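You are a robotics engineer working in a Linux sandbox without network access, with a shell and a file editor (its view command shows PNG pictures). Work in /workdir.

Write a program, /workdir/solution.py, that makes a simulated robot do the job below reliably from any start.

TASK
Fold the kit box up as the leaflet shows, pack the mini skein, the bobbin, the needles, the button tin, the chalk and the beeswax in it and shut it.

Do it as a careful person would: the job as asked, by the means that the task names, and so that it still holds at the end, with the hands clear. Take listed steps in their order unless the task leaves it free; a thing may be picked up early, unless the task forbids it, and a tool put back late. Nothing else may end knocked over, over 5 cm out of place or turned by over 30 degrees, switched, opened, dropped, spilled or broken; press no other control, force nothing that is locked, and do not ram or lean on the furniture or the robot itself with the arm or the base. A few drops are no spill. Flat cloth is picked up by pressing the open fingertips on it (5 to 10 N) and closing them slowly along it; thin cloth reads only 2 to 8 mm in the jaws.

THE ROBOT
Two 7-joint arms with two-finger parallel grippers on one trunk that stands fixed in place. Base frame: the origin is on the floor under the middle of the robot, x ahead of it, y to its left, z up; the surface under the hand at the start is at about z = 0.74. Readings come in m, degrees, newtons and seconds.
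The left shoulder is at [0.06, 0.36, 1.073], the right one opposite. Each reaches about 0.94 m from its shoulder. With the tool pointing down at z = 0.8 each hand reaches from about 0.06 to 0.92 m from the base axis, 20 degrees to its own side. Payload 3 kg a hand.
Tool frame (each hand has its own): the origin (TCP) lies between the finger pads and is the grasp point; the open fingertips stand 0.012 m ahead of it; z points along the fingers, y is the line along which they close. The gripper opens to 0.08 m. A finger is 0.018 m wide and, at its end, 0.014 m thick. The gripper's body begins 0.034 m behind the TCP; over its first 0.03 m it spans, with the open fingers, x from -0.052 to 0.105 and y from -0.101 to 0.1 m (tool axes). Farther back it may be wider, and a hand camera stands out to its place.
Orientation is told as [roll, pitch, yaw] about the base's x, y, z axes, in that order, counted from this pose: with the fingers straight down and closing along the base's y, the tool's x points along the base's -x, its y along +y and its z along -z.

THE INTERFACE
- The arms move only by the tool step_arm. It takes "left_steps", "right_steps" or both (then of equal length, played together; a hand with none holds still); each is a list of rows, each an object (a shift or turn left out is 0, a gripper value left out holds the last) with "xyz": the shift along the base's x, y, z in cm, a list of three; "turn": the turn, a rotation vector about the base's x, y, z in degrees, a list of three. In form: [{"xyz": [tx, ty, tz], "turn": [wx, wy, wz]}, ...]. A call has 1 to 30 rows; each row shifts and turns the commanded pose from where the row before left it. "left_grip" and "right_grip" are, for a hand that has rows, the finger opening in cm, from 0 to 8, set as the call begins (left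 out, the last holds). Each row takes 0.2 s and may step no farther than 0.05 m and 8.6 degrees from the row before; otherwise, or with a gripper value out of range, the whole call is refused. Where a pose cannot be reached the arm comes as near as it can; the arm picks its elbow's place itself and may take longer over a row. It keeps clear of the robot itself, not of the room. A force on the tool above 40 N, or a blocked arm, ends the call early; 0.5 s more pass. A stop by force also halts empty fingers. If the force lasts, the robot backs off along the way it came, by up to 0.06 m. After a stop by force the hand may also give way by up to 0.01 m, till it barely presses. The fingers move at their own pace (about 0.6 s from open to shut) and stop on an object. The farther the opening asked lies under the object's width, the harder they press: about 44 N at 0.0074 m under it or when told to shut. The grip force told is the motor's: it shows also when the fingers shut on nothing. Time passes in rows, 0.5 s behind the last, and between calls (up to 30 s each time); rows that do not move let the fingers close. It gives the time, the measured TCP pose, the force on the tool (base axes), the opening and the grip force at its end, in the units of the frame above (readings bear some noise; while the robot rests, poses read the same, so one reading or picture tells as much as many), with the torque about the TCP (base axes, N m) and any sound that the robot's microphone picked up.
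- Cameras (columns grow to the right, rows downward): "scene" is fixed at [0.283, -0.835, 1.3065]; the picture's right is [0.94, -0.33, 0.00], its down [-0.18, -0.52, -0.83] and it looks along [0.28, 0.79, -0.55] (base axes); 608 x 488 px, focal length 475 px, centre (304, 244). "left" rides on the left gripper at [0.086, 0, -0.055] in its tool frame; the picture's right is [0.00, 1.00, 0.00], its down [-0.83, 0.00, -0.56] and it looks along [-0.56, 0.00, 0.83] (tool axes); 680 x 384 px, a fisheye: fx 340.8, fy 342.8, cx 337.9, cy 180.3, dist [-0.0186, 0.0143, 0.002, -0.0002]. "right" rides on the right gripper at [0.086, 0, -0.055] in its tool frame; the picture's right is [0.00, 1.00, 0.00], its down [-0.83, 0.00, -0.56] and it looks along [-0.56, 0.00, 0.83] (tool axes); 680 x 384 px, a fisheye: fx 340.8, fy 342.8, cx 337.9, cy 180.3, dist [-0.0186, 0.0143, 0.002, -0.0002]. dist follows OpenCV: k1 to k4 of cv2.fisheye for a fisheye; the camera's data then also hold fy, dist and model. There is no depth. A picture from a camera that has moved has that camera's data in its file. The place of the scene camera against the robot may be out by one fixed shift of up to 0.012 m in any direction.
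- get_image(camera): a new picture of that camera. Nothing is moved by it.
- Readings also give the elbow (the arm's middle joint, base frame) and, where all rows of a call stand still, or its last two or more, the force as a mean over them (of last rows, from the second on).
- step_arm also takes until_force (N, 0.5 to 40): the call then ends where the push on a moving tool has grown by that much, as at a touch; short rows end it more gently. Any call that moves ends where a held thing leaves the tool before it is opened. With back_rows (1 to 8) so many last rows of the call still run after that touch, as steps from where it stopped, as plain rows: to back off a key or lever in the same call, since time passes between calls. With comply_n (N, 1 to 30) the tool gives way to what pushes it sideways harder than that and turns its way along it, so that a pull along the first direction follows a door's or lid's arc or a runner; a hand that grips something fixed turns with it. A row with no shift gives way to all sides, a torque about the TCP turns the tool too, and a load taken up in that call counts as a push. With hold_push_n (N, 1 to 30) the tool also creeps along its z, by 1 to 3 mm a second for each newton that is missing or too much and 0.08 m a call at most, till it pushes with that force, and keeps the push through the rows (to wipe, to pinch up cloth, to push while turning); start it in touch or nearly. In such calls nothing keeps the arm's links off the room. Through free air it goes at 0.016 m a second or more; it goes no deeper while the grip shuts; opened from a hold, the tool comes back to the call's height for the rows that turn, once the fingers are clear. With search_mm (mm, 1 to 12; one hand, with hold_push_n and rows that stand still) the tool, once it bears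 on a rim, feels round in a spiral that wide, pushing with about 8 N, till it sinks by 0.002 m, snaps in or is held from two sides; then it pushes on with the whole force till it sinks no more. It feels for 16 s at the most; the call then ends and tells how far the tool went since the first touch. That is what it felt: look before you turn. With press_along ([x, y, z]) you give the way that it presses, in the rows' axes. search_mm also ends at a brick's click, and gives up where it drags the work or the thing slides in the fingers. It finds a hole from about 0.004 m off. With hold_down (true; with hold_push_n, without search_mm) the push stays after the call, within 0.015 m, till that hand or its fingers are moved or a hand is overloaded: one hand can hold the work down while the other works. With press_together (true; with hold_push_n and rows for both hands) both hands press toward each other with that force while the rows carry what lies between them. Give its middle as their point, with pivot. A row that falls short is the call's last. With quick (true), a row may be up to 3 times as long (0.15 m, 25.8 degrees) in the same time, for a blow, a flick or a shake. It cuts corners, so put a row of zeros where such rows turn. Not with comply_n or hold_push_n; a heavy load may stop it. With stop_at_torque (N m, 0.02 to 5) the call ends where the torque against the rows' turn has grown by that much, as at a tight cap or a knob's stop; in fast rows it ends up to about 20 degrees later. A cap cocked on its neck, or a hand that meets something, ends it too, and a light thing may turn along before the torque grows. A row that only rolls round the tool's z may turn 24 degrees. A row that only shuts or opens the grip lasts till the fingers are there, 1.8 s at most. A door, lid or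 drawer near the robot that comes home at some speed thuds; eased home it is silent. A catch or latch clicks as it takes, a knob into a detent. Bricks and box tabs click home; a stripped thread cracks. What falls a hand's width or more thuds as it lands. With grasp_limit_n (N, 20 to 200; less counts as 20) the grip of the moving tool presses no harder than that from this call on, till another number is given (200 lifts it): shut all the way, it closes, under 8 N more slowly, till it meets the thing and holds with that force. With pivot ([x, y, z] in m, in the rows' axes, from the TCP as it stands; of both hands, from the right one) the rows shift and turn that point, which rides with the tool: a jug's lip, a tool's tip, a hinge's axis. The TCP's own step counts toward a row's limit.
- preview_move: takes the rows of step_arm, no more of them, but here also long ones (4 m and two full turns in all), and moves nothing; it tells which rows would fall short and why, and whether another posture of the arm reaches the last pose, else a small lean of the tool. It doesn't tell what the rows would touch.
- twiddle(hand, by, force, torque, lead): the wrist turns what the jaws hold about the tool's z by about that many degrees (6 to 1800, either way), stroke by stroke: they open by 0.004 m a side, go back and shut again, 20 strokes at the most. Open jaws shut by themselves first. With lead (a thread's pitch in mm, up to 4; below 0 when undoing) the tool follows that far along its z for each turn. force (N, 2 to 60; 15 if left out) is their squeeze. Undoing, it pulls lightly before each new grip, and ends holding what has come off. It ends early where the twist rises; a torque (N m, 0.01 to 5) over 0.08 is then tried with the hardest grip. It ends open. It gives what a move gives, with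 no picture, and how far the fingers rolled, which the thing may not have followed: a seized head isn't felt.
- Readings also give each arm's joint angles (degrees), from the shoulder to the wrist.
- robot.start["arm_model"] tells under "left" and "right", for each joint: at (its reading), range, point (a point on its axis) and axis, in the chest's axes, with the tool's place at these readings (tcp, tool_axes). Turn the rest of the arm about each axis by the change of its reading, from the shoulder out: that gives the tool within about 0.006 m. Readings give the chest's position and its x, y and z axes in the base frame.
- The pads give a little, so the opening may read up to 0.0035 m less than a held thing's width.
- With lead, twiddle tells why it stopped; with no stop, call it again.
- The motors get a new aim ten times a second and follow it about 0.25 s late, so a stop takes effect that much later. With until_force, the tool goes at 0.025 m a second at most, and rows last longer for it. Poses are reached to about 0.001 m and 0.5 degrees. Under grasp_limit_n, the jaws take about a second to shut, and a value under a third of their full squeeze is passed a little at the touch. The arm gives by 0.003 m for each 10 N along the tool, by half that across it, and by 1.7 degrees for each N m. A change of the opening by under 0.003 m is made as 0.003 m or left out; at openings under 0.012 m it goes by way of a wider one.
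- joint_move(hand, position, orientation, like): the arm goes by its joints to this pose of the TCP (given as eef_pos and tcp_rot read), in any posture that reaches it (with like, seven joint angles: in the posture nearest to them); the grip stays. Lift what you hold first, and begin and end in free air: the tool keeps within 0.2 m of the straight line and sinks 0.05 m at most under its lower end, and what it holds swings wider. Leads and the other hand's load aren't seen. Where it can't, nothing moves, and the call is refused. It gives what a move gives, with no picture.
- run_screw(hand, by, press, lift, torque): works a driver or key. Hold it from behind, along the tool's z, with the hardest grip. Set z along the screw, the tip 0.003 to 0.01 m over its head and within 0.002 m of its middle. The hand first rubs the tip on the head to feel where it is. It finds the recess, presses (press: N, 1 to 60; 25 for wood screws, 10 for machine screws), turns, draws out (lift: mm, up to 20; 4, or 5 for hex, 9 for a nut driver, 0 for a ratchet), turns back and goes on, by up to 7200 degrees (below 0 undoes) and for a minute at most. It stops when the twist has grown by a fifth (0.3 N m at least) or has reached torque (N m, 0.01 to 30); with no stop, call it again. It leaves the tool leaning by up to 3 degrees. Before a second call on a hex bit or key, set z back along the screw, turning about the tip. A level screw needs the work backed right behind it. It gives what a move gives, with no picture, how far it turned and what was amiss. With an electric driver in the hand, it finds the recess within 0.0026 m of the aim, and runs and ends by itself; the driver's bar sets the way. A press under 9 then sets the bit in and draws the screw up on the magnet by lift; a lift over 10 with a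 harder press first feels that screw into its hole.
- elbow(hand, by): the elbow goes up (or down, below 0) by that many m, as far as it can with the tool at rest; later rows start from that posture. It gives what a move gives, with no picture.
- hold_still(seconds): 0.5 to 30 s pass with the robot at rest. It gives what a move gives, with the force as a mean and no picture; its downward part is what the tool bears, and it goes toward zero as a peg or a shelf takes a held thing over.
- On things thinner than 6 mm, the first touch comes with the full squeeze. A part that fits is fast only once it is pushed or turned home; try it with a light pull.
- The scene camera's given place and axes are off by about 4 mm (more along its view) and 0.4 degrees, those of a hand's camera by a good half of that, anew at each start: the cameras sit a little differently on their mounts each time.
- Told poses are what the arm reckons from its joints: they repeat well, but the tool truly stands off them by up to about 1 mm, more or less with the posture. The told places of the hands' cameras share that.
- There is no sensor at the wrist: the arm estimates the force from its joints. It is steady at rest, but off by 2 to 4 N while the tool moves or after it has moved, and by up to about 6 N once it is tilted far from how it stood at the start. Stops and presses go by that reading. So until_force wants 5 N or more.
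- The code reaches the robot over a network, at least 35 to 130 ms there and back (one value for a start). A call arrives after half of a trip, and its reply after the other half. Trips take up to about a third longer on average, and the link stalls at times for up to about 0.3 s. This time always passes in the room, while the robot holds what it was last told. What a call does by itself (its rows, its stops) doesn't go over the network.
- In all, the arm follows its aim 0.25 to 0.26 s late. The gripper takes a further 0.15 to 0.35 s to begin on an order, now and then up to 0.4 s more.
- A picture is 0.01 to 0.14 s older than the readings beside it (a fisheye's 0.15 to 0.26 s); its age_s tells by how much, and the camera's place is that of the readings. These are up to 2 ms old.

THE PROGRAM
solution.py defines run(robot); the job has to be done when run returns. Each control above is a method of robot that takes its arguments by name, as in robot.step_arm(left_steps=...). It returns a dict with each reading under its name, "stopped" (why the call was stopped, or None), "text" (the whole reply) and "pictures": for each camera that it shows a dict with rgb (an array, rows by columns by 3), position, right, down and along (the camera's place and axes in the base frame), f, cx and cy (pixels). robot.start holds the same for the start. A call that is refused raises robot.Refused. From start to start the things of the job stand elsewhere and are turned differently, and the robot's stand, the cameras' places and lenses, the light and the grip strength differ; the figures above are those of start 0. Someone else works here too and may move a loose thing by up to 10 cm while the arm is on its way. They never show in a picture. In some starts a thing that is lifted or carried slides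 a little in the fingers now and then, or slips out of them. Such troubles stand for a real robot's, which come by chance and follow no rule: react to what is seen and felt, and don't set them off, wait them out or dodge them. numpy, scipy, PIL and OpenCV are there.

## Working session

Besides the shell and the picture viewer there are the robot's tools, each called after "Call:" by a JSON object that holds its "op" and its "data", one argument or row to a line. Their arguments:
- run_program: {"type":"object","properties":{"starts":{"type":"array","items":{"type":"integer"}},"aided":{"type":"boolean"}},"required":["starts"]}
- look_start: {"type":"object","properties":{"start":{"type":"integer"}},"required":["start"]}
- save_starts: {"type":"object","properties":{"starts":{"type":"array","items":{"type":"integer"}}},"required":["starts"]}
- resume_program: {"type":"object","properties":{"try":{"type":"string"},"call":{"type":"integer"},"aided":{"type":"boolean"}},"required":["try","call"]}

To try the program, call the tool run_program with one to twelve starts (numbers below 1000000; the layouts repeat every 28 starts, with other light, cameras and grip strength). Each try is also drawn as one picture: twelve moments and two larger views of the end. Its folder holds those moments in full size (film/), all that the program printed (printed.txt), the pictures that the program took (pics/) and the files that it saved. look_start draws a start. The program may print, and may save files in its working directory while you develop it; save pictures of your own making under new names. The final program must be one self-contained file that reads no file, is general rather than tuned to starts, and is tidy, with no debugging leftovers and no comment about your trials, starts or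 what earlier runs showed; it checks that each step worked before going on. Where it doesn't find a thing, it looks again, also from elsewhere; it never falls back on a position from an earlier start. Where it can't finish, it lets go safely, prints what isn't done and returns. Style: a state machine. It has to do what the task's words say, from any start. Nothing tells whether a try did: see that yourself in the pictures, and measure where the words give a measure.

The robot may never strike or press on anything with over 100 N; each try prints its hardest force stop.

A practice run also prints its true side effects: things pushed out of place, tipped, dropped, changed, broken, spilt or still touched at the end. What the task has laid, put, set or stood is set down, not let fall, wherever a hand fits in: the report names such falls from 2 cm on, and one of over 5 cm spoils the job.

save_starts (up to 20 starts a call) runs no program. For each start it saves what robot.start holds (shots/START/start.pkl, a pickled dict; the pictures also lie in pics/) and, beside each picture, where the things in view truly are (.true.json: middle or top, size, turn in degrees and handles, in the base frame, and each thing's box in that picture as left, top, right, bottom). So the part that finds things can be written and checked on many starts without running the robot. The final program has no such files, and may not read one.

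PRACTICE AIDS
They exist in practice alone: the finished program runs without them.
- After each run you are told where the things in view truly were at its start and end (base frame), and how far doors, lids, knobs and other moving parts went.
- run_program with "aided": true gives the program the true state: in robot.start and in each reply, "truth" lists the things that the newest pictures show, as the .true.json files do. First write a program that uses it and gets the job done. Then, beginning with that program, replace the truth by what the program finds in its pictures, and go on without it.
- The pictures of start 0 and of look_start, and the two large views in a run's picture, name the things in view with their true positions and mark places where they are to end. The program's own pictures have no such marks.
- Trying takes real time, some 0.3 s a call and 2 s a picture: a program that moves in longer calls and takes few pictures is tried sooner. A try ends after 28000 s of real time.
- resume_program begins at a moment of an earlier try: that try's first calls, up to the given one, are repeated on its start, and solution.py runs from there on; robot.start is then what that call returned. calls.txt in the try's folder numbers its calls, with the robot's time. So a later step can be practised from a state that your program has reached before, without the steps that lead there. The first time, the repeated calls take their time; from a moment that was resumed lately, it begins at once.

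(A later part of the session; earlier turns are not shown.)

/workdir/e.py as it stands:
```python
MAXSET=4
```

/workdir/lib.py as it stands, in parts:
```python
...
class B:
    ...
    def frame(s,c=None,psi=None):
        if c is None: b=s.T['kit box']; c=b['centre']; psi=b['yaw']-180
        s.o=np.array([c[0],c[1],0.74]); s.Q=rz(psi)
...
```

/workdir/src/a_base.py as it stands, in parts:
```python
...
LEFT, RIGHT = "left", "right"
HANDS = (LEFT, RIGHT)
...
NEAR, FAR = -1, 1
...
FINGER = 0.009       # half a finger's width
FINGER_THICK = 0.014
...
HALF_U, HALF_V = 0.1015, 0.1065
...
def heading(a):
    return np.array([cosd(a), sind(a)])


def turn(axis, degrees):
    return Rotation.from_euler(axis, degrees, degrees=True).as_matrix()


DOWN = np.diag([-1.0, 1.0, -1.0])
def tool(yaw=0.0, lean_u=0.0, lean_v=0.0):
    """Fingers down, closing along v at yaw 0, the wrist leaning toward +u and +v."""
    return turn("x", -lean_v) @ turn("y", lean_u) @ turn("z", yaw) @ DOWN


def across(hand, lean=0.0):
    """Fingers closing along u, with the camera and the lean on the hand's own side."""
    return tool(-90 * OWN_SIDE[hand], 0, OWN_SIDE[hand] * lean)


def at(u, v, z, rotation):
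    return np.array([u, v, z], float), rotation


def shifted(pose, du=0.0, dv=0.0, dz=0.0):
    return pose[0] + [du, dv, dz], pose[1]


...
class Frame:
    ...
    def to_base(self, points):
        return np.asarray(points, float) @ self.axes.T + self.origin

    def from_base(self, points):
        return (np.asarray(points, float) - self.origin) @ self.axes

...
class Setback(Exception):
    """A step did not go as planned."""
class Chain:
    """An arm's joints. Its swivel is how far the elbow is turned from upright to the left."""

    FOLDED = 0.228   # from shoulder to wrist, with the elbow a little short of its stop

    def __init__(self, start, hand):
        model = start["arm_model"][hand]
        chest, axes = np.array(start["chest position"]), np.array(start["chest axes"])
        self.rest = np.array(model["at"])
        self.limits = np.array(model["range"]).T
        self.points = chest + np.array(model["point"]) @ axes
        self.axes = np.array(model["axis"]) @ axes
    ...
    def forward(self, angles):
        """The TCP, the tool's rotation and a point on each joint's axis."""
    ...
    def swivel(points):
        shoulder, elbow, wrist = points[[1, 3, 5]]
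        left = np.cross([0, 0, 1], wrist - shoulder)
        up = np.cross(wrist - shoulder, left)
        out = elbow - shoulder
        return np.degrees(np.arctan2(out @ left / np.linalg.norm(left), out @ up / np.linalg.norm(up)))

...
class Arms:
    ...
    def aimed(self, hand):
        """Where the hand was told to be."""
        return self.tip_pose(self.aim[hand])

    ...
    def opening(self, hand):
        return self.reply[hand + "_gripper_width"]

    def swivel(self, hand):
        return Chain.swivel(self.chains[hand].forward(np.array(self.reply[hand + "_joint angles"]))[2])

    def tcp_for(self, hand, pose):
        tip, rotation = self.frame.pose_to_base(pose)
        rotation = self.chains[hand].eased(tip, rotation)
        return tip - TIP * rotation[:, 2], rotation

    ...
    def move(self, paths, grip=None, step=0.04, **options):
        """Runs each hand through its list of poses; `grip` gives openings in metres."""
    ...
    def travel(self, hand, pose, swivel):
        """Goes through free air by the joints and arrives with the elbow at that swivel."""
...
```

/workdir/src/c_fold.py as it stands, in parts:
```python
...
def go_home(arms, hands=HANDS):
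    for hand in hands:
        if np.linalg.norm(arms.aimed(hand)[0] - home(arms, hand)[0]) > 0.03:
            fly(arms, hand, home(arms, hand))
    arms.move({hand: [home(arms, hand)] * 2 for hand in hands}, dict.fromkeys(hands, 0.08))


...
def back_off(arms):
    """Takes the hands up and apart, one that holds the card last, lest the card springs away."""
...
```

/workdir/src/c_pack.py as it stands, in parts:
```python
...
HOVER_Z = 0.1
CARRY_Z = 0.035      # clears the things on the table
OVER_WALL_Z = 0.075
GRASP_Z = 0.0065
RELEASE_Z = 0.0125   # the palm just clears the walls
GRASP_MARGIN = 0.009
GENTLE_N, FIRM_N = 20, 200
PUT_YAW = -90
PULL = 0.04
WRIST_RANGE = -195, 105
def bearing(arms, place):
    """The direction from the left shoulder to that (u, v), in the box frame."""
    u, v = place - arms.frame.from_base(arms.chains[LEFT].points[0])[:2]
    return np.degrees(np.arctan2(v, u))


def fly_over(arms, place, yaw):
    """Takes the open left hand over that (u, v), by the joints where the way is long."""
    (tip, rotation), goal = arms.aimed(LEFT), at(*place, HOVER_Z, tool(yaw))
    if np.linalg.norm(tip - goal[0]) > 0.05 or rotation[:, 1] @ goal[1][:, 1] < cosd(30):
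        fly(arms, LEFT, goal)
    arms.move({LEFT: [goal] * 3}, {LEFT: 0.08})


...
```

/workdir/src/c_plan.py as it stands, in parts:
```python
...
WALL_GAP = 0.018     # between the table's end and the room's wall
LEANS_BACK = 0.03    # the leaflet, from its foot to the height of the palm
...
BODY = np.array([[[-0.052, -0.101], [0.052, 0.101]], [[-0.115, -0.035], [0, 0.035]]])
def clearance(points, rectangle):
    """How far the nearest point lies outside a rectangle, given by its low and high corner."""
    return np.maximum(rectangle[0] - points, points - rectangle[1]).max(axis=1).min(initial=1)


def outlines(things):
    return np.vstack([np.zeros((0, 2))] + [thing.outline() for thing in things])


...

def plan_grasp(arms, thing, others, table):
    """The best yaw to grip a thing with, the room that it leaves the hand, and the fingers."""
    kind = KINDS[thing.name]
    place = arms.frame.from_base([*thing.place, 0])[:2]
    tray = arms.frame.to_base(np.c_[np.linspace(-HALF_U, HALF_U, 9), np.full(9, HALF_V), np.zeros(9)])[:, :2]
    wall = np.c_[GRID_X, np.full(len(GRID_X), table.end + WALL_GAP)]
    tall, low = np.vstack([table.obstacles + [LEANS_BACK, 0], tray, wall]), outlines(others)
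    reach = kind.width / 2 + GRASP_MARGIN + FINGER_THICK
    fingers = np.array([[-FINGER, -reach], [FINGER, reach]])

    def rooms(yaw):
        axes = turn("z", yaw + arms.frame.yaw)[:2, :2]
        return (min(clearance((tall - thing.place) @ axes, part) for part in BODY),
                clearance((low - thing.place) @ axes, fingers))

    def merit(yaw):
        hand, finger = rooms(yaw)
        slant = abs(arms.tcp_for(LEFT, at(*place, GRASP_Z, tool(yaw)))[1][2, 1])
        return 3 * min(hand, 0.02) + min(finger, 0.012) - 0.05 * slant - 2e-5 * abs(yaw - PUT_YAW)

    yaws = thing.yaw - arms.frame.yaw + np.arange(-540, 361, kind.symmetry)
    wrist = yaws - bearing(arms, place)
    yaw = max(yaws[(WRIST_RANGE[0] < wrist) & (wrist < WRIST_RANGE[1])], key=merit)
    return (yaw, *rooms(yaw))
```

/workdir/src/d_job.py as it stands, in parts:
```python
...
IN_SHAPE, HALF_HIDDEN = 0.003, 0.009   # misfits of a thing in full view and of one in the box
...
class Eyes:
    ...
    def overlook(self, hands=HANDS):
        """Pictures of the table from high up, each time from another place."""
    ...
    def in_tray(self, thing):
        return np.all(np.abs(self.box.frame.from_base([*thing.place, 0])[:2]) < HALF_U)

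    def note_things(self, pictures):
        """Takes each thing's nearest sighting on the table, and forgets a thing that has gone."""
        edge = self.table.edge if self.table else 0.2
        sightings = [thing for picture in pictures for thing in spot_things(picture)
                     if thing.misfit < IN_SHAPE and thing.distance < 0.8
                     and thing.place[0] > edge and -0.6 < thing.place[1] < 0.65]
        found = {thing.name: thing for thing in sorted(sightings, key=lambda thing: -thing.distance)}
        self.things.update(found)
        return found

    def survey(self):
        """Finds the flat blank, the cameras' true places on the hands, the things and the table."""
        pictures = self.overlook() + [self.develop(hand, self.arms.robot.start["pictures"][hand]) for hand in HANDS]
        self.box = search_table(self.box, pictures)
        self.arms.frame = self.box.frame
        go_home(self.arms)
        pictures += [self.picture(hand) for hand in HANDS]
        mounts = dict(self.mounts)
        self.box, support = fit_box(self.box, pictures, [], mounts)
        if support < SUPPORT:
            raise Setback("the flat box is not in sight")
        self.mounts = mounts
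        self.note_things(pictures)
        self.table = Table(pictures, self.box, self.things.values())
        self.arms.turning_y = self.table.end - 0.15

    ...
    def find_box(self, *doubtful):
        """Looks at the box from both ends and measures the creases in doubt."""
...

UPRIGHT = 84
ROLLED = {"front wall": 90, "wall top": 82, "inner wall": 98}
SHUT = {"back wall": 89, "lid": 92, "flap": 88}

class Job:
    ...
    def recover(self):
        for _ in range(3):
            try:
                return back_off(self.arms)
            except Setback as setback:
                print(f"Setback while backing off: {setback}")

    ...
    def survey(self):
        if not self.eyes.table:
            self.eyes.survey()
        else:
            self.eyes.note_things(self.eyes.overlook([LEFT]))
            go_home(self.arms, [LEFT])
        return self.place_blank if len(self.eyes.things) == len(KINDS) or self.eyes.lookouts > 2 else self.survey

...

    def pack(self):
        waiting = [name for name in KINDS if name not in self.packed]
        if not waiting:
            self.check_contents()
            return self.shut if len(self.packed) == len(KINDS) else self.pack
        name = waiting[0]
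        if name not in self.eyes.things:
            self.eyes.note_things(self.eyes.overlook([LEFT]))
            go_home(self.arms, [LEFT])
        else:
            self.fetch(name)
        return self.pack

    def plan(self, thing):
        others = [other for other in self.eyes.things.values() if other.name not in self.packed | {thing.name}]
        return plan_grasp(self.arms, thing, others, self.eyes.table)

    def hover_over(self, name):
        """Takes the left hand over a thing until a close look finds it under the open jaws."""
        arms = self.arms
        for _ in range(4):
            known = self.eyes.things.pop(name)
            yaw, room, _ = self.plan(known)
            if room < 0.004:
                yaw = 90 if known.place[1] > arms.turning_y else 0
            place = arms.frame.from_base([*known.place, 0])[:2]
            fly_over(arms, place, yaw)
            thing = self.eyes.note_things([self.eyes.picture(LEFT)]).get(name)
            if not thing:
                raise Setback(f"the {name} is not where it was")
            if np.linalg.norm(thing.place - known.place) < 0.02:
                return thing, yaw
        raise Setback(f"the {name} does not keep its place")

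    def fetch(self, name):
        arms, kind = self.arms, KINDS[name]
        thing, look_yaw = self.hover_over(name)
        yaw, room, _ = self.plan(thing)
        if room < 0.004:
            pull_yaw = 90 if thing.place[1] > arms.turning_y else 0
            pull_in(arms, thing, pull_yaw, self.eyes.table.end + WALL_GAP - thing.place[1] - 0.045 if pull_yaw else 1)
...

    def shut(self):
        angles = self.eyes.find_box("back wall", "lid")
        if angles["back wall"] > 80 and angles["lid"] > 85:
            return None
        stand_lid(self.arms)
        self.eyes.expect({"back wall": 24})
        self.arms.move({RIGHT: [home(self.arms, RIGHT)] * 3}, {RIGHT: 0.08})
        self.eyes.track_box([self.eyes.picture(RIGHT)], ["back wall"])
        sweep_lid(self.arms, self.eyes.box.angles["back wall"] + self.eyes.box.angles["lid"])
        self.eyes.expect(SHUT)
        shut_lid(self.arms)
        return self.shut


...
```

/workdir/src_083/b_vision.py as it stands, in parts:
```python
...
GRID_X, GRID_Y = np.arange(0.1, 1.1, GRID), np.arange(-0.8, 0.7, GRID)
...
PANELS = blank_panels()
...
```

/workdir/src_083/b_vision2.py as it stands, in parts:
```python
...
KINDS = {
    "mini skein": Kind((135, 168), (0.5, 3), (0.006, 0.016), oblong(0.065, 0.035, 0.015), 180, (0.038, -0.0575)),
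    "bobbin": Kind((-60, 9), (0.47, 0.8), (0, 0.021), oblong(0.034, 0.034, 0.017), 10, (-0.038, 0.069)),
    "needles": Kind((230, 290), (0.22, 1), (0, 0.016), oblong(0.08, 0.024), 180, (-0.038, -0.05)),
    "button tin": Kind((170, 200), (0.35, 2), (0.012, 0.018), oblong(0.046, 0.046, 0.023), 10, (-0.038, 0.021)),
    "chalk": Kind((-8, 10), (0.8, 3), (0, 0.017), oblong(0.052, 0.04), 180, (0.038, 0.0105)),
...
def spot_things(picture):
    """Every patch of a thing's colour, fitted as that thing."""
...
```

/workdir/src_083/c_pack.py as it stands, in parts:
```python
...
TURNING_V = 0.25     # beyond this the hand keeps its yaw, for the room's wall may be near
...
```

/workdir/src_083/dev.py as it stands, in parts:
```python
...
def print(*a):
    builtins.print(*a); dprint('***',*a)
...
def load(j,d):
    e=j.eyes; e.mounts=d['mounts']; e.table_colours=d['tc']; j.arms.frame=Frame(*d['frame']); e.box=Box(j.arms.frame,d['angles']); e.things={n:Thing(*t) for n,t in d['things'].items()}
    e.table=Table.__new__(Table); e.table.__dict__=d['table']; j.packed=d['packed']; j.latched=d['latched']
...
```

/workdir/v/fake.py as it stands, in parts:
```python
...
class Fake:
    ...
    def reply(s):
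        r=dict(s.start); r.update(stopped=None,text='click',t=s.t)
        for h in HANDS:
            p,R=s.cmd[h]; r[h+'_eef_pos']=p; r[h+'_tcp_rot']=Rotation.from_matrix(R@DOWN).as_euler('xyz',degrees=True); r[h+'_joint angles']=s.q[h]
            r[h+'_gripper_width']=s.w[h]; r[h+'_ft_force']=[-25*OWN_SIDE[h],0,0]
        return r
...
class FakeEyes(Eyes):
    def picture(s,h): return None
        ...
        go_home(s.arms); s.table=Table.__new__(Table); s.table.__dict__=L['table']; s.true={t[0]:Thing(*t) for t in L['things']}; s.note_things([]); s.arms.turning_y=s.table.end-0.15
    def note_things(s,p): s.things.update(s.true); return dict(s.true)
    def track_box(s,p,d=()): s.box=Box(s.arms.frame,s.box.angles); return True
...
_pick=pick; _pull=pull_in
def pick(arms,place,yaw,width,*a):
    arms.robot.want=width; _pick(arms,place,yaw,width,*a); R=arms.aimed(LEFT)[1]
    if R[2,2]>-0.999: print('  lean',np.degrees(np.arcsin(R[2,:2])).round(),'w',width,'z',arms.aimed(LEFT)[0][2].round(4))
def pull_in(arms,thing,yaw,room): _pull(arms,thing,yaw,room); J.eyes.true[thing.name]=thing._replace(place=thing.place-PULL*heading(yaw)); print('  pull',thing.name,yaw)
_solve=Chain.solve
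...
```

```bash
cd /workdir && cat > v/k4.py <<'EOF'
import pickle
exec(open('/workdir/src/a_base.py').read())
np.set_printoptions(precision=3,suppress=True,linewidth=200)
c=Chain(pickle.load(open('/workdir/shots/14/start.pkl','rb')),LEFT)
for tcp,r in (([0.288,0.254,0.851],[0,17,-25]),([0.331,0.278,0.852],[1.85,8.8,-4.86])):
  rotation=turn('xyz',r)@DOWN; tcp=np.array(tcp)
  def errors(angles):
      place, axes, points = c.forward(angles)
      return np.r_[place - tcp, 0.3 * Rotation.from_matrix(axes @ rotation.T).as_rotvec(),0.002 * (c.swivel(points) - 0), 1e-6 * angles[2]]
  bounds = c.limits + [[3], [-3]]; bounds[:, 4] = -100, 100
  for seed in ([20,20,0,110,0,50,-45],[20,-20,0,150,0,50,-45],[20,0,0,130,0,55,-45]):
    for n in (40,200):
      f=least_squares(errors,seed,max_nfev=n,bounds=bounds); print(seed,n,f.nfev,f.x,np.linalg.norm(f.fun[:6]))
EOF
python3 v/k4.py
```

```text
[20, 20, 0, 110, 0, 50, -45] 40 12 [ 24.912 -13.131   0.012 171.     -0.017  39.321  -0.037] 0.0016092813420590078
[20, 20, 0, 110, 0, 50, -45] 200 12 [ 24.912 -13.131   0.012 171.     -0.017  39.321  -0.037] 0.0016092813420590078
[20, -20, 0, 150, 0, 50, -45] 40 11 [ 24.912 -13.131   0.012 171.     -0.017  39.32   -0.037] 0.001608408988704977
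[20, -20, 0, 150, 0, 50, -45] 200 11 [ 24.912 -13.131   0.012 171.     -0.017  39.32   -0.037] 0.001608408988704977
[20, 0, 0, 130, 0, 55, -45] 40 12 [ 24.912 -13.131   0.012 171.     -0.017  39.32   -0.037] 0.0016081822202535557
[20, 0, 0, 130, 0, 55, -45] 200 12 [ 24.912 -13.131   0.012 171.     -0.017  39.32   -0.037] 0.0016081822202535557
[20, 20, 0, 110, 0, 50, -45] 40 13 [ 16.797 -12.017   0.014 171.      0.027  30.126  11.809] 0.0010084917931961492
[20, 20, 0, 110, 0, 50, -45] 200 13 [ 16.797 -12.017   0.014 171.      0.027  30.126  11.809] 0.0010084917931961492
[20, -20, 0, 150, 0, 50, -45] 40 11 [ 16.797 -12.016   0.014 170.999   0.026  30.127  11.809] 0.001014212029707449
[20, -20, 0, 150, 0, 50, -45] 200 11 [ 16.797 -12.016   0.014 170.999   0.026  30.127  11.809] 0.001014212029707449
[20, 0, 0, 130, 0, 55, -45] 40 12 [ 16.797 -12.017   0.014 170.999   0.026  30.127  11.809] 0.0010109287292390128
[20, 0, 0, 130, 0, 55, -45] 200 12 [ 16.797 -12.017   0.014 170.999   0.026  30.127  11.809] 0.0010109287292390128
```

```bash
cd /workdir && sed -i 's/FOLDED = 0.228 /FOLDED = 0.238 /' src/a_base.py && (python3 v/fake.py $(seq 0 13) > /tmp/a.txt & python3 v/fake.py $(seq 14 27) > /tmp/b.txt; wait; cat /tmp/a.txt /tmp/b.txt | grep -v 'The box is' | uniq | cut -c1-150); python3 v/fake.py 8 v
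```

```text
  pull needles 90
=== layout 0 t=673
=== layout 1 t=658
=== layout 2 t=660
=== layout 3 t=660
=== layout 4 t=657
  pull beeswax 90
=== layout 5 t=670
=== layout 6 t=657
=== layout 7 t=661
  pack.pick                        gap 566 fore/fore el 0.42 L: q4 10 e0 s0
  lean [ 7. -2.] w 0.034641016151377546 z 0.0065
=== layout 8 t=656
  pull needles 90
=== layout 9 t=674
=== layout 10 t=656
=== layout 11 t=659
  lean [  1. -11.] w 0.034743345841214315 z 0.009
=== layout 12 t=657
=== layout 13 t=657
  lean [9. 0.] w 0.03370912528670956 z 0.0065
  lean [7. 1.] w 0.04 z 0.0065
=== layout 14 t=659
  lean [13. -4.] w 0.04560646362319528 z 0.0065
=== layout 15 t=659
  pull chalk 90
=== layout 16 t=674
  lean [-8.  1.] w 0.03370912528670956 z 0.0065
  lean [15.  0.] w 0.034641016151377546 z 0.0065
=== layout 17 t=658
  lean [9. 0.] w 0.03370912528670956 z 0.0065
  lean [-5. -1.] w 0.04560646362319528 z 0.0065
=== layout 18 t=658
=== layout 19 t=659
  lean [-5. -3.] w 0.034743345841214315 z 0.0065
=== layout 20 t=659
=== layout 21 t=658
=== layout 22 t=657
=== layout 23 t=657
  lean [15.  0.] w 0.03370912528670956 z 0.0065
  pull chalk 0
=== layout 24 t=672
  pack.pick                        gap 534 flange/fore el 0.42 L: q4 5 e0 s-1
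=== layout 25 t=656
  lean [ 8. -0.] w 0.04560646362319528 z 0.0065
  pull beeswax 0
=== layout 26 t=669
=== layout 27 t=657
  lean [ 7. -2.] w 0.034641016151377546 z 0.0065
The box is folded, packed and shut.
=== layout 8 t=656
  survey.fly                       gap 221 hand/hand el 0.33 L: q4 13 e0 s-4
  survey.fly*                      gap 124 wrist/hand el 0.41 L: q4 12 e0 s-0 R: q4 14 e0 s0
  survey.overlook                  gap 240 hand/hand el 0.41 L: q4 12 e0 s-0 R: q4 20 e0 s0
  survey.go_home                   gap 410 wrist/fore el 0.34 L: q4 27 e0 s-0 R: q4 14 e0 s0
  place_blank.go_home              gap 402 wrist/fore el 0.34 L: q4 27 e0 s-0 R: q4 14 e0 s0
  place_blank.drag_blank           gap 131 hand/hand el 0.32 L: q4 28 e0 s2 R: q4 6 e0 s4
  place_blank.fly*                 gap 131 hand/hand el 0.33 L: q4 30 e0 s-0 R: q4 6 e0 s0
  fold_sides.go_home               gap 402 wrist/fore el 0.33 L: q4 30 e0 s-0 R: q4 15 e0 s0
  fold_sides.close_in*             gap 275 flange/hand el 0.33 R: q4 15 e0 s-25
  fold_sides.close_in              gap 73 hand/cam el 0.36 L: q4 8 e0 s8 R: q4 34 e0 s-39
  fold_sides.squeeze               gap 55 hand/cam el 0.17 L: q7 15 e0 s8 R: q4 44 e0 s-38
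  fold_sides.lift_edge             gap 28 hand/cam el 0.22 L: q7 14 e0 s8 R: q4 37 e0 s-21
  fold_sides.run                   gap 41 flange/cam el 0.39 L: q4 8 e0 s-7 R: q4 33 e0 s-8
  fold_sides.fly*                  gap 273 flange/hand el 0.39 L: q4 8 e0 s-0 R: q4 15 e0 s0
  fold_front_ears.go_home          gap 402 wrist/fore el 0.33 L: q4 30 e0 s-0 R: q4 15 e0 s0
  fold_front_ears.fold_ear*        gap 127 wrist/fore el 0.33 L: q4 13 e0 s-0
  fold_front_ears.fold_ear         gap 64 flange/flange el 0.30 L: q4 13 e0 s-0
  fold_front_ears.take_wall*       gap 126 flange/flange el 0.30 R: q4 5 e0 s0
  fold_front_ears.take_wall        gap 117 wrist/fore el 0.28 L: q4 14 e0 s2 R: q4 5 e0 s-1
  fold_front_ears.leave_wall       gap 108 flange/flange el 0.27 R: q4 5 e0 s-1
  fold_front_ears.fly*             gap 108 flange/flange el 0.33 L: q4 22 e0 s-0 R: q4 5 e0 s0
  fold_front.go_home               gap 402 wrist/fore el 0.36 L: q4 19 e0 s-0 R: q4 13 e0 s0
  fold_front.fold_front*           gap 402 wrist/fore el 0.33 L: q4 24 e0 s0
  fold_front.fold_front            gap 478 hand/flange el 0.31 L: q4 24 e0 s0
  fold_front.take_wall*            gap 224 hand/flange el 0.31 R: q4 15 e0 s-0
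  fold_front.take_wall             gap 213 hand/fore el 0.31 R: q4 30 e0 s-2
  fold_front.raise_front           gap 47 hand/fore el 0.31 R: q4 25 e0 s-2 L: q4 24 e0 s-0
  fold_front.roll_front            gap 45 hand/flange el 0.30 L: q4 25 e0 s-11
  fold_front.latch_front           gap 50 hand/hand el 0.15 L: q4 48 e0 s-11
  fold_front.leave_wall            gap 50 hand/hand el 0.15 R: q4 29 e0 s0
  fold_front.slide_tray            gap 99 hand/hand el 0.27 L: q4 30 e0 s-5
  fold_front.fly*                  gap 161 hand/flange el 0.36 L: q4 19 e0 s-0 R: q4 13 e0 s0
  fold_back.go_home                gap 430 wrist/wrist el 0.36 L: q4 19 e0 s-0 R: q4 13 e0 s0
  fold_back.fold_ear*              gap 238 flange/flange el 0.36 R: q4 5 e0 s0
  fold_back.fold_ear               gap 79 flange/flange el 0.36 R: q4 5 e0 s0
  fold_back.take_wall*             gap 117 flange/flange el 0.36 L: q4 9 e0 s0
  fold_back.take_wall              gap 94 fore/wrist el 0.29 L: q4 11 e0 s2 R: q4 5 e0 s-1
  fold_back.leave_wall             gap 124 fore/hand el 0.31 L: q4 9 e0 s-0
  fold_back.fly*                   gap 128 flange/flange el 0.36 L: q4 9 e0 s-0 R: q4 7 e0 s0
  fold_back.raise_lid*             gap 347 fore/flange el 0.24 R: q4 13 e0 s0
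  fold_back.raise_lid              gap 92 fore/hand el 0.25 L: q4 32 e0 s2 R: q4 15 e0 s4
  fold_wings.go_home               gap 405 wrist/fore el 0.36 L: q4 19 e0 s-0 R: q4 13 e0 s0
  fold_wings.close_in*             gap 430 wrist/wrist el 0.36 R: q4 13 e0 s-45
  fold_wings.close_in              gap 49 hand/cam el 0.36 L: q4 18 e0 s10 R: q4 34 e0 s-54
  fold_wings.squeeze               gap 32 hand/cam el 0.13 L: q7 25 e0 s10 R: q4 36 e0 s-53
  fold_wings.lift_edge             gap 7 hand/cam el 0.16 L: q7 24 e0 s10 R: q4 28 e0 s-38
  fold_wings.run                   gap 37 flange/cam el 0.28 L: q7 23 e0 s1 R: q4 31 e0 s-47
  fold_wings.fly*                  gap 194 hand/flange el 0.36 L: q4 19 e0 s-0 R: q4 13 e0 s0
  fold_wings.take_front            gap 304 hand/flange el 0.36 L: q4 19 e0 s3
  fold_wings.slide_tray            gap 194 hand/flange el 0.27 L: q4 26 e0 s3
  pack.fly*                        gap 158 flange/fore el 0.37 L: q4 4 e0 s-0
  pack.fly_over                    gap 488 flange/fore el 0.37 L: q4 4 e0 s-0
  pack.pick                        gap 491 flange/fore el 0.38 L: q4 4 e0 s-0
  pack.carry                       gap 375 flange/fore el 0.38 L: q4 5 e0 s0
  pack.carry*                      gap 413 flange/fore el 0.27 L: q7 5 e0 s0
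  pack.put                         gap 158 flange/fore el 0.25 L: q4 27 e0 s1
  pack.go_home                     gap 405 wrist/fore el 0.33 L: q4 29 e0 s-0 R: q4 15 e0 s0
  shut.go_home                     gap 405 wrist/fore el 0.33 L: q4 29 e0 s-0 R: q4 15 e0 s-5
  shut.stand_lid                   gap 72 fore/hand el 0.33 R: q4 8 e0 s10
  shut.bar_front                   gap 363 flange/hand el 0.33 L: q4 27 e0 s16 R: q4 10 e0 s-1
  shut.shut                        gap 317 fore/hand el 0.27 R: q4 13 e0 s-1
  shut.sweep_lid                   gap 228 fore/hand el 0.27 R: q4 10 e0 s-0
  shut.shut_lid                    gap 97 flange/flange el 0.33 R: q4 9 e0 s-5 L: q4 23 e0 s-0
```

```bash
cd /workdir && python3 - <<'EOF'
def rep(a,b,cnt=1):
    global s
    assert a in s,a
    s=s.replace(a,b,cnt)
s=open('src/c_plan.py').read()
a=s.index('def plan_grasp')
s=s[:a]+'''class Grasp(NamedTuple):
    place: object     # (u, v)
    yaw: float
    z: float
    hand_room: float
    finger_room: float


def plan_grasp(arms, thing, others, table):
    """The best way to grip a thing, with the room that it leaves the hand and the fingers."""
    kind = KINDS[thing.name]
    place = arms.frame.from_base([*thing.place, 0])[:2]
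    corners = np.c_[PANELS["floor"][2], np.zeros(4)]
    tray = arms.frame.to_base(np.linspace(corners, np.roll(corners, 1, axis=0), 30).reshape(-1, 3))[:, :2]
    wall = np.c_[GRID_X, np.full(len(GRID_X), table.end + WALL_GAP)]
    tall, low = np.vstack([table.obstacles + [LEANS_BACK, 0], wall]), np.vstack([tray, outlines(others)])
    reach = kind.width / 2 + GRASP_MARGIN + FINGER_THICK
    fingers = np.array([[[-FINGER, -reach], [FINGER, reach]]])

    def grasp(yaw):
        def room(points, parts):
            return min(clearance((points - thing.place) @ turn("z", yaw + arms.frame.yaw)[:2, :2], part) for part in parts)

        slant = abs(arms.tcp_for(LEFT, at(*place, GRASP_Z, tool(yaw)))[1][2, 1])
        z = max(GRASP_Z if room(tray, BODY) > 0.004 else RELEASE_Z - 0.001, 0.002 + slant * reach)
        return Grasp(place, yaw, z, room(tall, BODY), room(low, fingers))

    def merit(way):
        return 3 * min(way.hand_room, 0.02) + min(way.finger_room, 0.012) - way.z - 2e-5 * abs(way.yaw - PUT_YAW)

    yaws = thing.yaw - arms.frame.yaw + np.arange(-540, 361, kind.symmetry)
    wrist = yaws - bearing(arms, place)
    return max(map(grasp, yaws[(WRIST_RANGE[0] < wrist) & (wrist < WRIST_RANGE[1])]), key=merit)
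'''
open('src/c_plan.py','w').write(s)

s=open('src/c_pack.py').read()
a=s.index('def pick('); b=s.index('def pull_in(')
s=s[:a]+'''def pick(arms, grasp, width):
    def pose(z):
        return at(*grasp.place, z, tool(grasp.yaw))

    fly_over(arms, grasp.place, grasp.yaw)
    arms.move({LEFT: [pose(0.05), pose(0.03)]}, {LEFT: width + 2 * GRASP_MARGIN}, step=0.02)
    arms.move({LEFT: [pose(grasp.z)]}, step=0.006, until_force=12)
    arms.move({LEFT: [pose(grasp.z)] * 6}, {LEFT: 0}, grasp_limit_n=GENTLE_N)
    if not 0.7 * width < arms.opening(LEFT) < width + 0.008:
        let_go(arms)
        raise Setback("the thing is not squarely in the jaws")


def carry(arms, grasp, u):
    """Takes the thing low over the table to the front wall, turns it there and lifts it."""
    z = CARRY_Z if grasp.place[1] > HALF_V + 0.055 else OVER_WALL_Z
    places = np.linspace(grasp.place, [u, TURNING_V], 4)
    wrist = grasp.yaw - bearing(arms, grasp.place)
    arms.move({LEFT: [at(*place, z, tool(wrist + bearing(arms, place))) for place in places]})
    arms.travel(LEFT, at(u, TURNING_V, z, tool(PUT_YAW)), 0)
    arms.move({LEFT: [at(u, HALF_V + 0.06, OVER_WALL_Z, tool(PUT_YAW))]})


def holds_thing(arms):
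    return arms.opening(LEFT) > 0.015 and arms.reply["left_gripper_force"] > GENTLE_N / 4


def let_go(arms):
    pose = arms.aimed(LEFT)
    arms.move({LEFT: [pose] * 4 + [shifted(pose, dz=HOVER_Z - pose[0][2])]},
              {LEFT: min(0.08, arms.opening(LEFT) + 0.012)}, grasp_limit_n=FIRM_N)


def set_down(arms, z):
    """Lowers the thing to that height, or until it touches, and lets go."""
    pose = arms.aimed(LEFT)
    try:
        arms.move({LEFT: [shifted(pose, dz=z - pose[0][2])]}, step=0.006, until_force=10)
    except Setback:
        if not holds_thing(arms) or arms.pose(LEFT)[0][2] > 0.034:
            raise
    let_go(arms)


def put(arms, slot):
    arms.move({LEFT: [at(*slot, z, tool(PUT_YAW)) for z in (OVER_WALL_Z, 0.036)]})
    set_down(arms, RELEASE_Z)


def put_back(arms):
    """Sets the thing down on the table before the box."""
    (u, v, z), rotation = arms.pose(LEFT)
    arms.move({LEFT: [at(u, v, OVER_WALL_Z, rotation), at(u, TURNING_V, OVER_WALL_Z, rotation)]})
    set_down(arms, GRASP_Z)


'''+s[b:]
rep("PUT_YAW = -90\n","TURNING_V = HALF_V + 0.09\nPUT_YAW = -90\n")
open('src/c_pack.py','w').write(s)

s=open('src/d_job.py').read()
a=s.index('    def pack(self):'); b=s.index('    def shut(self):')
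s=s[:a]+'''    def pack(self):
        waiting = [name for name in KINDS if name not in self.packed]
        if not waiting:
            self.check_contents()
            return self.shut if len(self.packed) == len(KINDS) else self.pack
        if waiting[0] in self.eyes.things:
            self.fetch(waiting[0])
        else:
            self.eyes.search_things()
        return self.pack

    def plan(self, thing):
        others = [other for other in self.eyes.things.values() if other.name != thing.name]
        return plan_grasp(self.arms, thing, others, self.eyes.table)

    def free_yaw(self, thing):
        """The yaw that turns the hand's camera away from the room's wall or else the leaflet."""
        return 90 if thing.place[1] > self.arms.turning_y else 0

    def hover_over(self, name):
        """Takes the left hand over a thing until a close look finds it under the open jaws."""
        for _ in range(4):
            known = self.eyes.things.pop(name)
            grasp = self.plan(known)
            fly_over(self.arms, grasp.place, grasp.yaw if grasp.hand_room > LEAST_ROOM else self.free_yaw(known))
            thing = self.eyes.note_things([self.eyes.picture(LEFT)]).get(name)
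            if not thing:
                raise Setback(f"the {name} is not where it was")
            if np.linalg.norm(thing.place - known.place) < 0.02:
                return thing
        raise Setback(f"the {name} does not keep its place")

    def fetch(self, name):
        arms, eyes, kind = self.arms, self.eyes, KINDS[name]
        thing = self.hover_over(name)
        grasp = self.plan(thing)
        if eyes.in_tray(thing) and grasp.finger_room < 0:
            self.packed.add(name)
        elif grasp.hand_room < LEAST_ROOM:
            yaw = self.free_yaw(thing)
            pull_in(arms, thing, yaw, eyes.table.end + WALL_GAP - thing.place[1] - 0.045 if yaw else 1)
            eyes.things[name] = thing._replace(place=thing.place - PULL * heading(yaw))
        else:
            pick(arms, grasp, kind.width)
            carry(arms, grasp, kind.slot[0])
            eyes.track_box([eyes.picture(RIGHT)])
            put(arms, kind.slot)
            eyes.things[name] = thing._replace(place=arms.frame.to_base([*kind.slot, 0])[:2], yaw=arms.frame.yaw + PUT_YAW)
            self.packed.add(name)

    def check_contents(self):
        """Looks into the box, and over the table for any thing that does not show there."""
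        arms, eyes = self.arms, self.eyes
        eyes.find_box()
        arms.move({RIGHT: [at(0, -0.1, 0.2, across(RIGHT))] * 3})
        seen = {thing.name for hand in HANDS for thing in spot_things(eyes.picture(hand))
                if thing.misfit < HALF_HIDDEN and eyes.in_tray(thing)}
        if seen != self.packed:
            eyes.search_things()
            self.packed = {name for name in self.packed if name in seen or eyes.in_tray(eyes.things[name])}

'''+s[b:]
rep('''            self.eyes.note_things(self.eyes.overlook([LEFT]))
            go_home(self.arms, [LEFT])
''','''            self.eyes.search_things()
''')
rep('''    def survey(self):
        """Finds the flat''','''    def search_things(self):
        self.note_things(self.overlook([LEFT]))
        go_home(self.arms, [LEFT])
        self.note_things([self.picture(LEFT)])

    def survey(self):
        """Finds the flat''')
rep('''"""Takes each thing's nearest sighting on the table, and forgets a thing that has gone."""''','''"""Takes each thing's nearest sighting on the table."""''')
rep('''            try:
                return back_off(self.arms)''','''            try:
                if holds_thing(self.arms):
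                    put_back(self.arms)
                return back_off(self.arms)''')
rep("UPRIGHT = 84\n","UPRIGHT = 84\nLEAST_ROOM = 0.004\n")
open('src/d_job.py','w').write(s)
s=open('v/fake.py').read()
rep("def pick(arms,place,yaw,width,*a):\n    arms.robot.want=width; _pick(arms,place,yaw,width,*a)","def pick(arms,g,width):\n    arms.robot.want=width; _pick(arms,g,width)")
rep("def note_things(s,p): s.things.update(s.true); return dict(s.true)","def note_things(s,p): s.things.update({n:t for n,t in s.true.items() if n not in J.packed}); return dict(s.true)")
open('v/fake.py','w').write(s)
EOF
python3 v/fake.py 0 5 8 12 17 24 26| uniq; grep -h -i -E "stopped|touch" runs/07[3-8]_start5/log.txt | cut -c1-200 | head; grep -h STOP runs/0*/log.txt | sed 's/.*STOP//' | cut -c1-60 | sort | uniq -c | sort -rn | head
```

```text
  pull needles 90
The box is folded, packed and shut.
=== layout 0 t=673
  pull beeswax 90
The box is folded, packed and shut.
=== layout 5 t=670
  lean [ 2. -7.] w 0.034641016151377546 z 0.0067
The box is folded, packed and shut.
=== layout 8 t=656
  lean [  1. -11.] w 0.034743345841214315 z 0.009
The box is folded, packed and shut.
=== layout 12 t=657
  lean [-4. -7.] w 0.03370912528670956 z 0.0066
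  lean [15.  0.] w 0.034641016151377546 z 0.0065
The box is folded, packed and shut.
=== layout 17 t=658
  lean [14. -5.] w 0.03370912528670956 z 0.0065
  pull chalk 0
The box is folded, packed and shut.
=== layout 24 t=672
  pack.pick                        gap 534 flange/fore el 0.42 L: q4 5 e0 s-1
  lean [ 6. -5.] w 0.04560646362319528 z 0.0065
  pull beeswax 0
The box is folded, packed and shut.
=== layout 26 t=669
358s #19 fold_panel R 104,-261,4 F-1,-1,2 s-53 L -111,-259,1 F-1,-2,2 s-3 STOP stopped in row 4 (left hand): the force on the tool passed its limit at 40 N (th | 0,0 y0 
420s #29 pick L 24,459,41 F-4,-5,4 w52.1 s-8 STOP stopped in row 2 (left hand): the force on the tool passed its limit at 40 N (th | 0,0 y0 
586s #75 shut_lid R 0,-52,73 F-5,-7,19 w9.5 s-27 STOP stopped in row 12 (right hand): the force on the tool passed its limit at 40 N ( | -2,2 y0 LID=74 FL=99
      1  stopped in row 5 (right hand): the force on the tool passed
      1  stopped in row 4 (left hand): the force on the tool passed 
      1  stopped in row 3 (left hand): the arm was blocked; the comm
      1  stopped in row 2 (left hand): the force on the tool passed 
      1  stopped in row 12 (right hand): the force on the tool passe
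```

```bash
cd /workdir && python3 - <<'EOF'
def rep(a,b,cnt=1):
    global s
    assert a in s,a
    s=s.replace(a,b,cnt)
s=open('src/c_plan.py').read()
rep('''        return Grasp(place, yaw, z, room(tall, BODY), room(low, fingers))

    def merit(way):
        return 3 * min(way.hand_room, 0.02) + min(way.finger_room, 0.012) - way.z - 2e-5 * abs(way.yaw - PUT_YAW)
''','''        hand, finger = room(tall, BODY), room(low, fingers)
        merit = 3 * min(hand, 0.02) + min(finger, 0.012) - z - 0.03 * slant - 2e-5 * abs(yaw - PUT_YAW)
        return Grasp(merit, yaw, z, hand, finger, place)
''')
rep("wrist < WRIST_RANGE[1])]), key=merit)","wrist < WRIST_RANGE[1])]))")
rep('''    place: object     # (u, v)
    yaw: float
    z: float
    hand_room: float
    finger_room: float
''','''    merit: float
    yaw: float
    z: float
    hand_room: float
    finger_room: float
    place: object     # (u, v)
''')
open('src/c_plan.py','w').write(s)
s=open('src/d_job.py').read()
rep('''                if holds_thing(self.arms):
                    put_back(self.arms)
''','')
rep('''            carry(arms, grasp, kind.slot[0])
            eyes.track_box([eyes.picture(RIGHT)])
            put(arms, kind.slot)
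''','''            try:
                carry(arms, grasp, kind.slot[0])
                eyes.track_box([eyes.picture(RIGHT)])
                put(arms, kind.slot)
            except Setback:
                if holds_thing(arms):
                    put_back(arms)
                raise
''')
open('src/d_job.py','w').write(s)
EOF
python3 v/fake.py 8 12 17 24 26| uniq
printf 'MAXSET=5\n' > e.py; ./mk.sh e.py
```

```text
  lean [ 7. -2.] w 0.034641016151377546 z 0.0065
The box is folded, packed and shut.
=== layout 8 t=656
  lean [  1. -11.] w 0.034743345841214315 z 0.009
The box is folded, packed and shut.
=== layout 12 t=657
  lean [-8. -1.] w 0.03370912528670956 z 0.0065
  lean [15.  0.] w 0.034641016151377546 z 0.0065
The box is folded, packed and shut.
=== layout 17 t=658
  lean [15.  0.] w 0.03370912528670956 z 0.0065
  pull chalk 0
The box is folded, packed and shut.
=== layout 24 t=672
  pack.pick                        gap 534 flange/fore el 0.42 L: q4 5 e0 s-1
  lean [ 8. -0.] w 0.04560646362319528 z 0.0065
  pull beeswax 0
The box is folded, packed and shut.
=== layout 26 t=669
```

Call:
{"op": "run_program", "data": {
  "starts": [45],
  "aided": true
}}

```text
start 45: the program ran to its end; ended at 316 s after 160 calls; force stops 1, the hardest at 40 N; side effects: none; picture: runs/084_start45/film.png
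truly, at the start (base frame, m): kit box middle [0.39, -0.028, 0.741], turned 180.0 degrees; mini skein middle [0.379, 0.307, 0.75], turned -179.0 degrees; kit box inside top [0.39, -0.029, 0.743], turned 180.0 degrees; bobbin middle [0.336, 0.394, 0.75], turned 33.0 degrees; needles middle [0.418, 0.424, 0.748], turned 176.0 degrees; button tin middle [0.512, 0.305, 0.749], turned -69.0 degrees; chalk middle [0.543, 0.21, 0.748], turned -179.0 degrees; beeswax middle [0.298, 0.285, 0.748], turned 73.0 degrees; kit box left side middle [0.518, -0.028, 0.741], turned to 0.0 degrees (shut 90.0, open 0.0); kit box left front ear middle [0.519, 0.104, 0.741], turned to -0.0 degrees (shut 90.0, open 0.0); kit box leaflet middle [0.736, -0.126, 0.873], turned -84.0 degrees; kit box front wall middle [0.391, 0.106, 0.741], turned to -0.0 degrees (shut 90.0, open 0.0); kit box wall top middle [0.391, 0.135, 0.741], turned to -0.0 degrees (shut 90.0, open 0.0); kit box left back ear middle [0.518, -0.161, 0.741], turned to 0.0 degrees (shut 90.0, open 0.0); kit box inner wall middle [0.391, 0.165, 0.741], turned to 0.0 degrees (shut 90.0, open 0.0); kit box back wall middle [0.389, -0.161, 0.741], turned to -0.0 degrees (shut 90.0, open 0.0)
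truly, at the end (base frame, m): kit box middle [0.392, -0.106, 0.742], turned 175.0 degrees; mini skein middle [0.379, 0.307, 0.75], turned -179.0 degrees; kit box inside top [0.392, -0.108, 0.743], turned 175.0 degrees; bobbin middle [0.336, 0.394, 0.75], turned 33.0 degrees; button tin middle [0.512, 0.305, 0.749], turned -69.0 degrees; chalk middle [0.543, 0.21, 0.748], turned -179.0 degrees; beeswax middle [0.298, 0.285, 0.748], turned 73.0 degrees; kit box right front ear middle [0.306, 0.033, 0.768], turned to 9.7 degrees (shut 90.0, open 0.0); kit box right back ear middle [0.273, -0.229, 0.768], turned to -12.9 degrees (shut 90.0, open 0.0); kit box right side middle [0.29, -0.098, 0.768], turned to 87.9 degrees (shut 90.0, open 0.0); kit box front wall middle [0.403, 0.027, 0.742], turned to -0.4 degrees (shut 90.0, open 0.0); kit box wall top middle [0.405, 0.057, 0.742], turned to 1.0 degrees (shut 90.0, open 0.0); kit box inner wall middle [0.408, 0.086, 0.742], turned to 0.3 degrees (shut 90.0, open 0.0); kit box back wall middle [0.382, -0.239, 0.742], turned to 0.0 degrees (shut 90.0, open 0.0); kit box left front ear middle [0.474, -0.009, 0.77], turned to 89.5 degrees (shut 90.0, open 0.0); kit box right lid wing middle [0.253, -0.361, 0.742], turned to 0.4 degrees (shut 90.0, open 0.0)
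truly, parts that move: kit box left side turns from 90 (shut) to 0 (open) degrees: 0 at the start, 0 to 147.9 on the way, 88.3 at the end; kit box left front ear turns from 90 (shut) to 0 (open) degrees: -0 at the start, -27.8 to 159.8 on the way, 89.5 at the end; kit box front wall turns from 90 (shut) to 0 (open) degrees: -0 at the start, -1.8 to 0.1 on the way, -0.4 at the end; kit box wall top turns from 90 (shut) to 0 (open) degrees: -0 at the start, -0 to 1.3 on the way, 1 at the end; kit box left back ear turns from 90 (shut) to 0 (open) degrees: 0 at the start, -27.8 to 0.2 on the way, -13 at the end; kit box inner wall turns from 90 (shut) to 0 (open) degrees: 0 at the start, 0 to 0.4 on the way, 0.3 at the end; kit box back wall turns from 90 (shut) to 0 (open) degrees: -0 at the start, -0.2 to 3.1 on the way, 0 at the end; kit box right back ear turns from 90 (shut) to 0 (open) degrees: 0 at the start, -27.9 to 0.1 on the way, -12.9 at the end
Setback while trying to lay the flat box where the hands can work on it: stopped in row 2 (left hand): the force on the tool passed its limit at 40 N (the readings are from after the stop); the commanded pose is now the measured one
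Not done: fold the front ears in; fold the front wall and lock its tabs; fold the back ears, the back wall and the flap; fold the lid's wings; pack the things; shut the lid
END  | -3,-1 y-1 LS=88 LFE=90 FW=0 WT=1 LBE=-13 IW=0 BW=0 RBE=-13 RS=88 RW=0 LID=0 RFE=10 FL=0 LW=0
```

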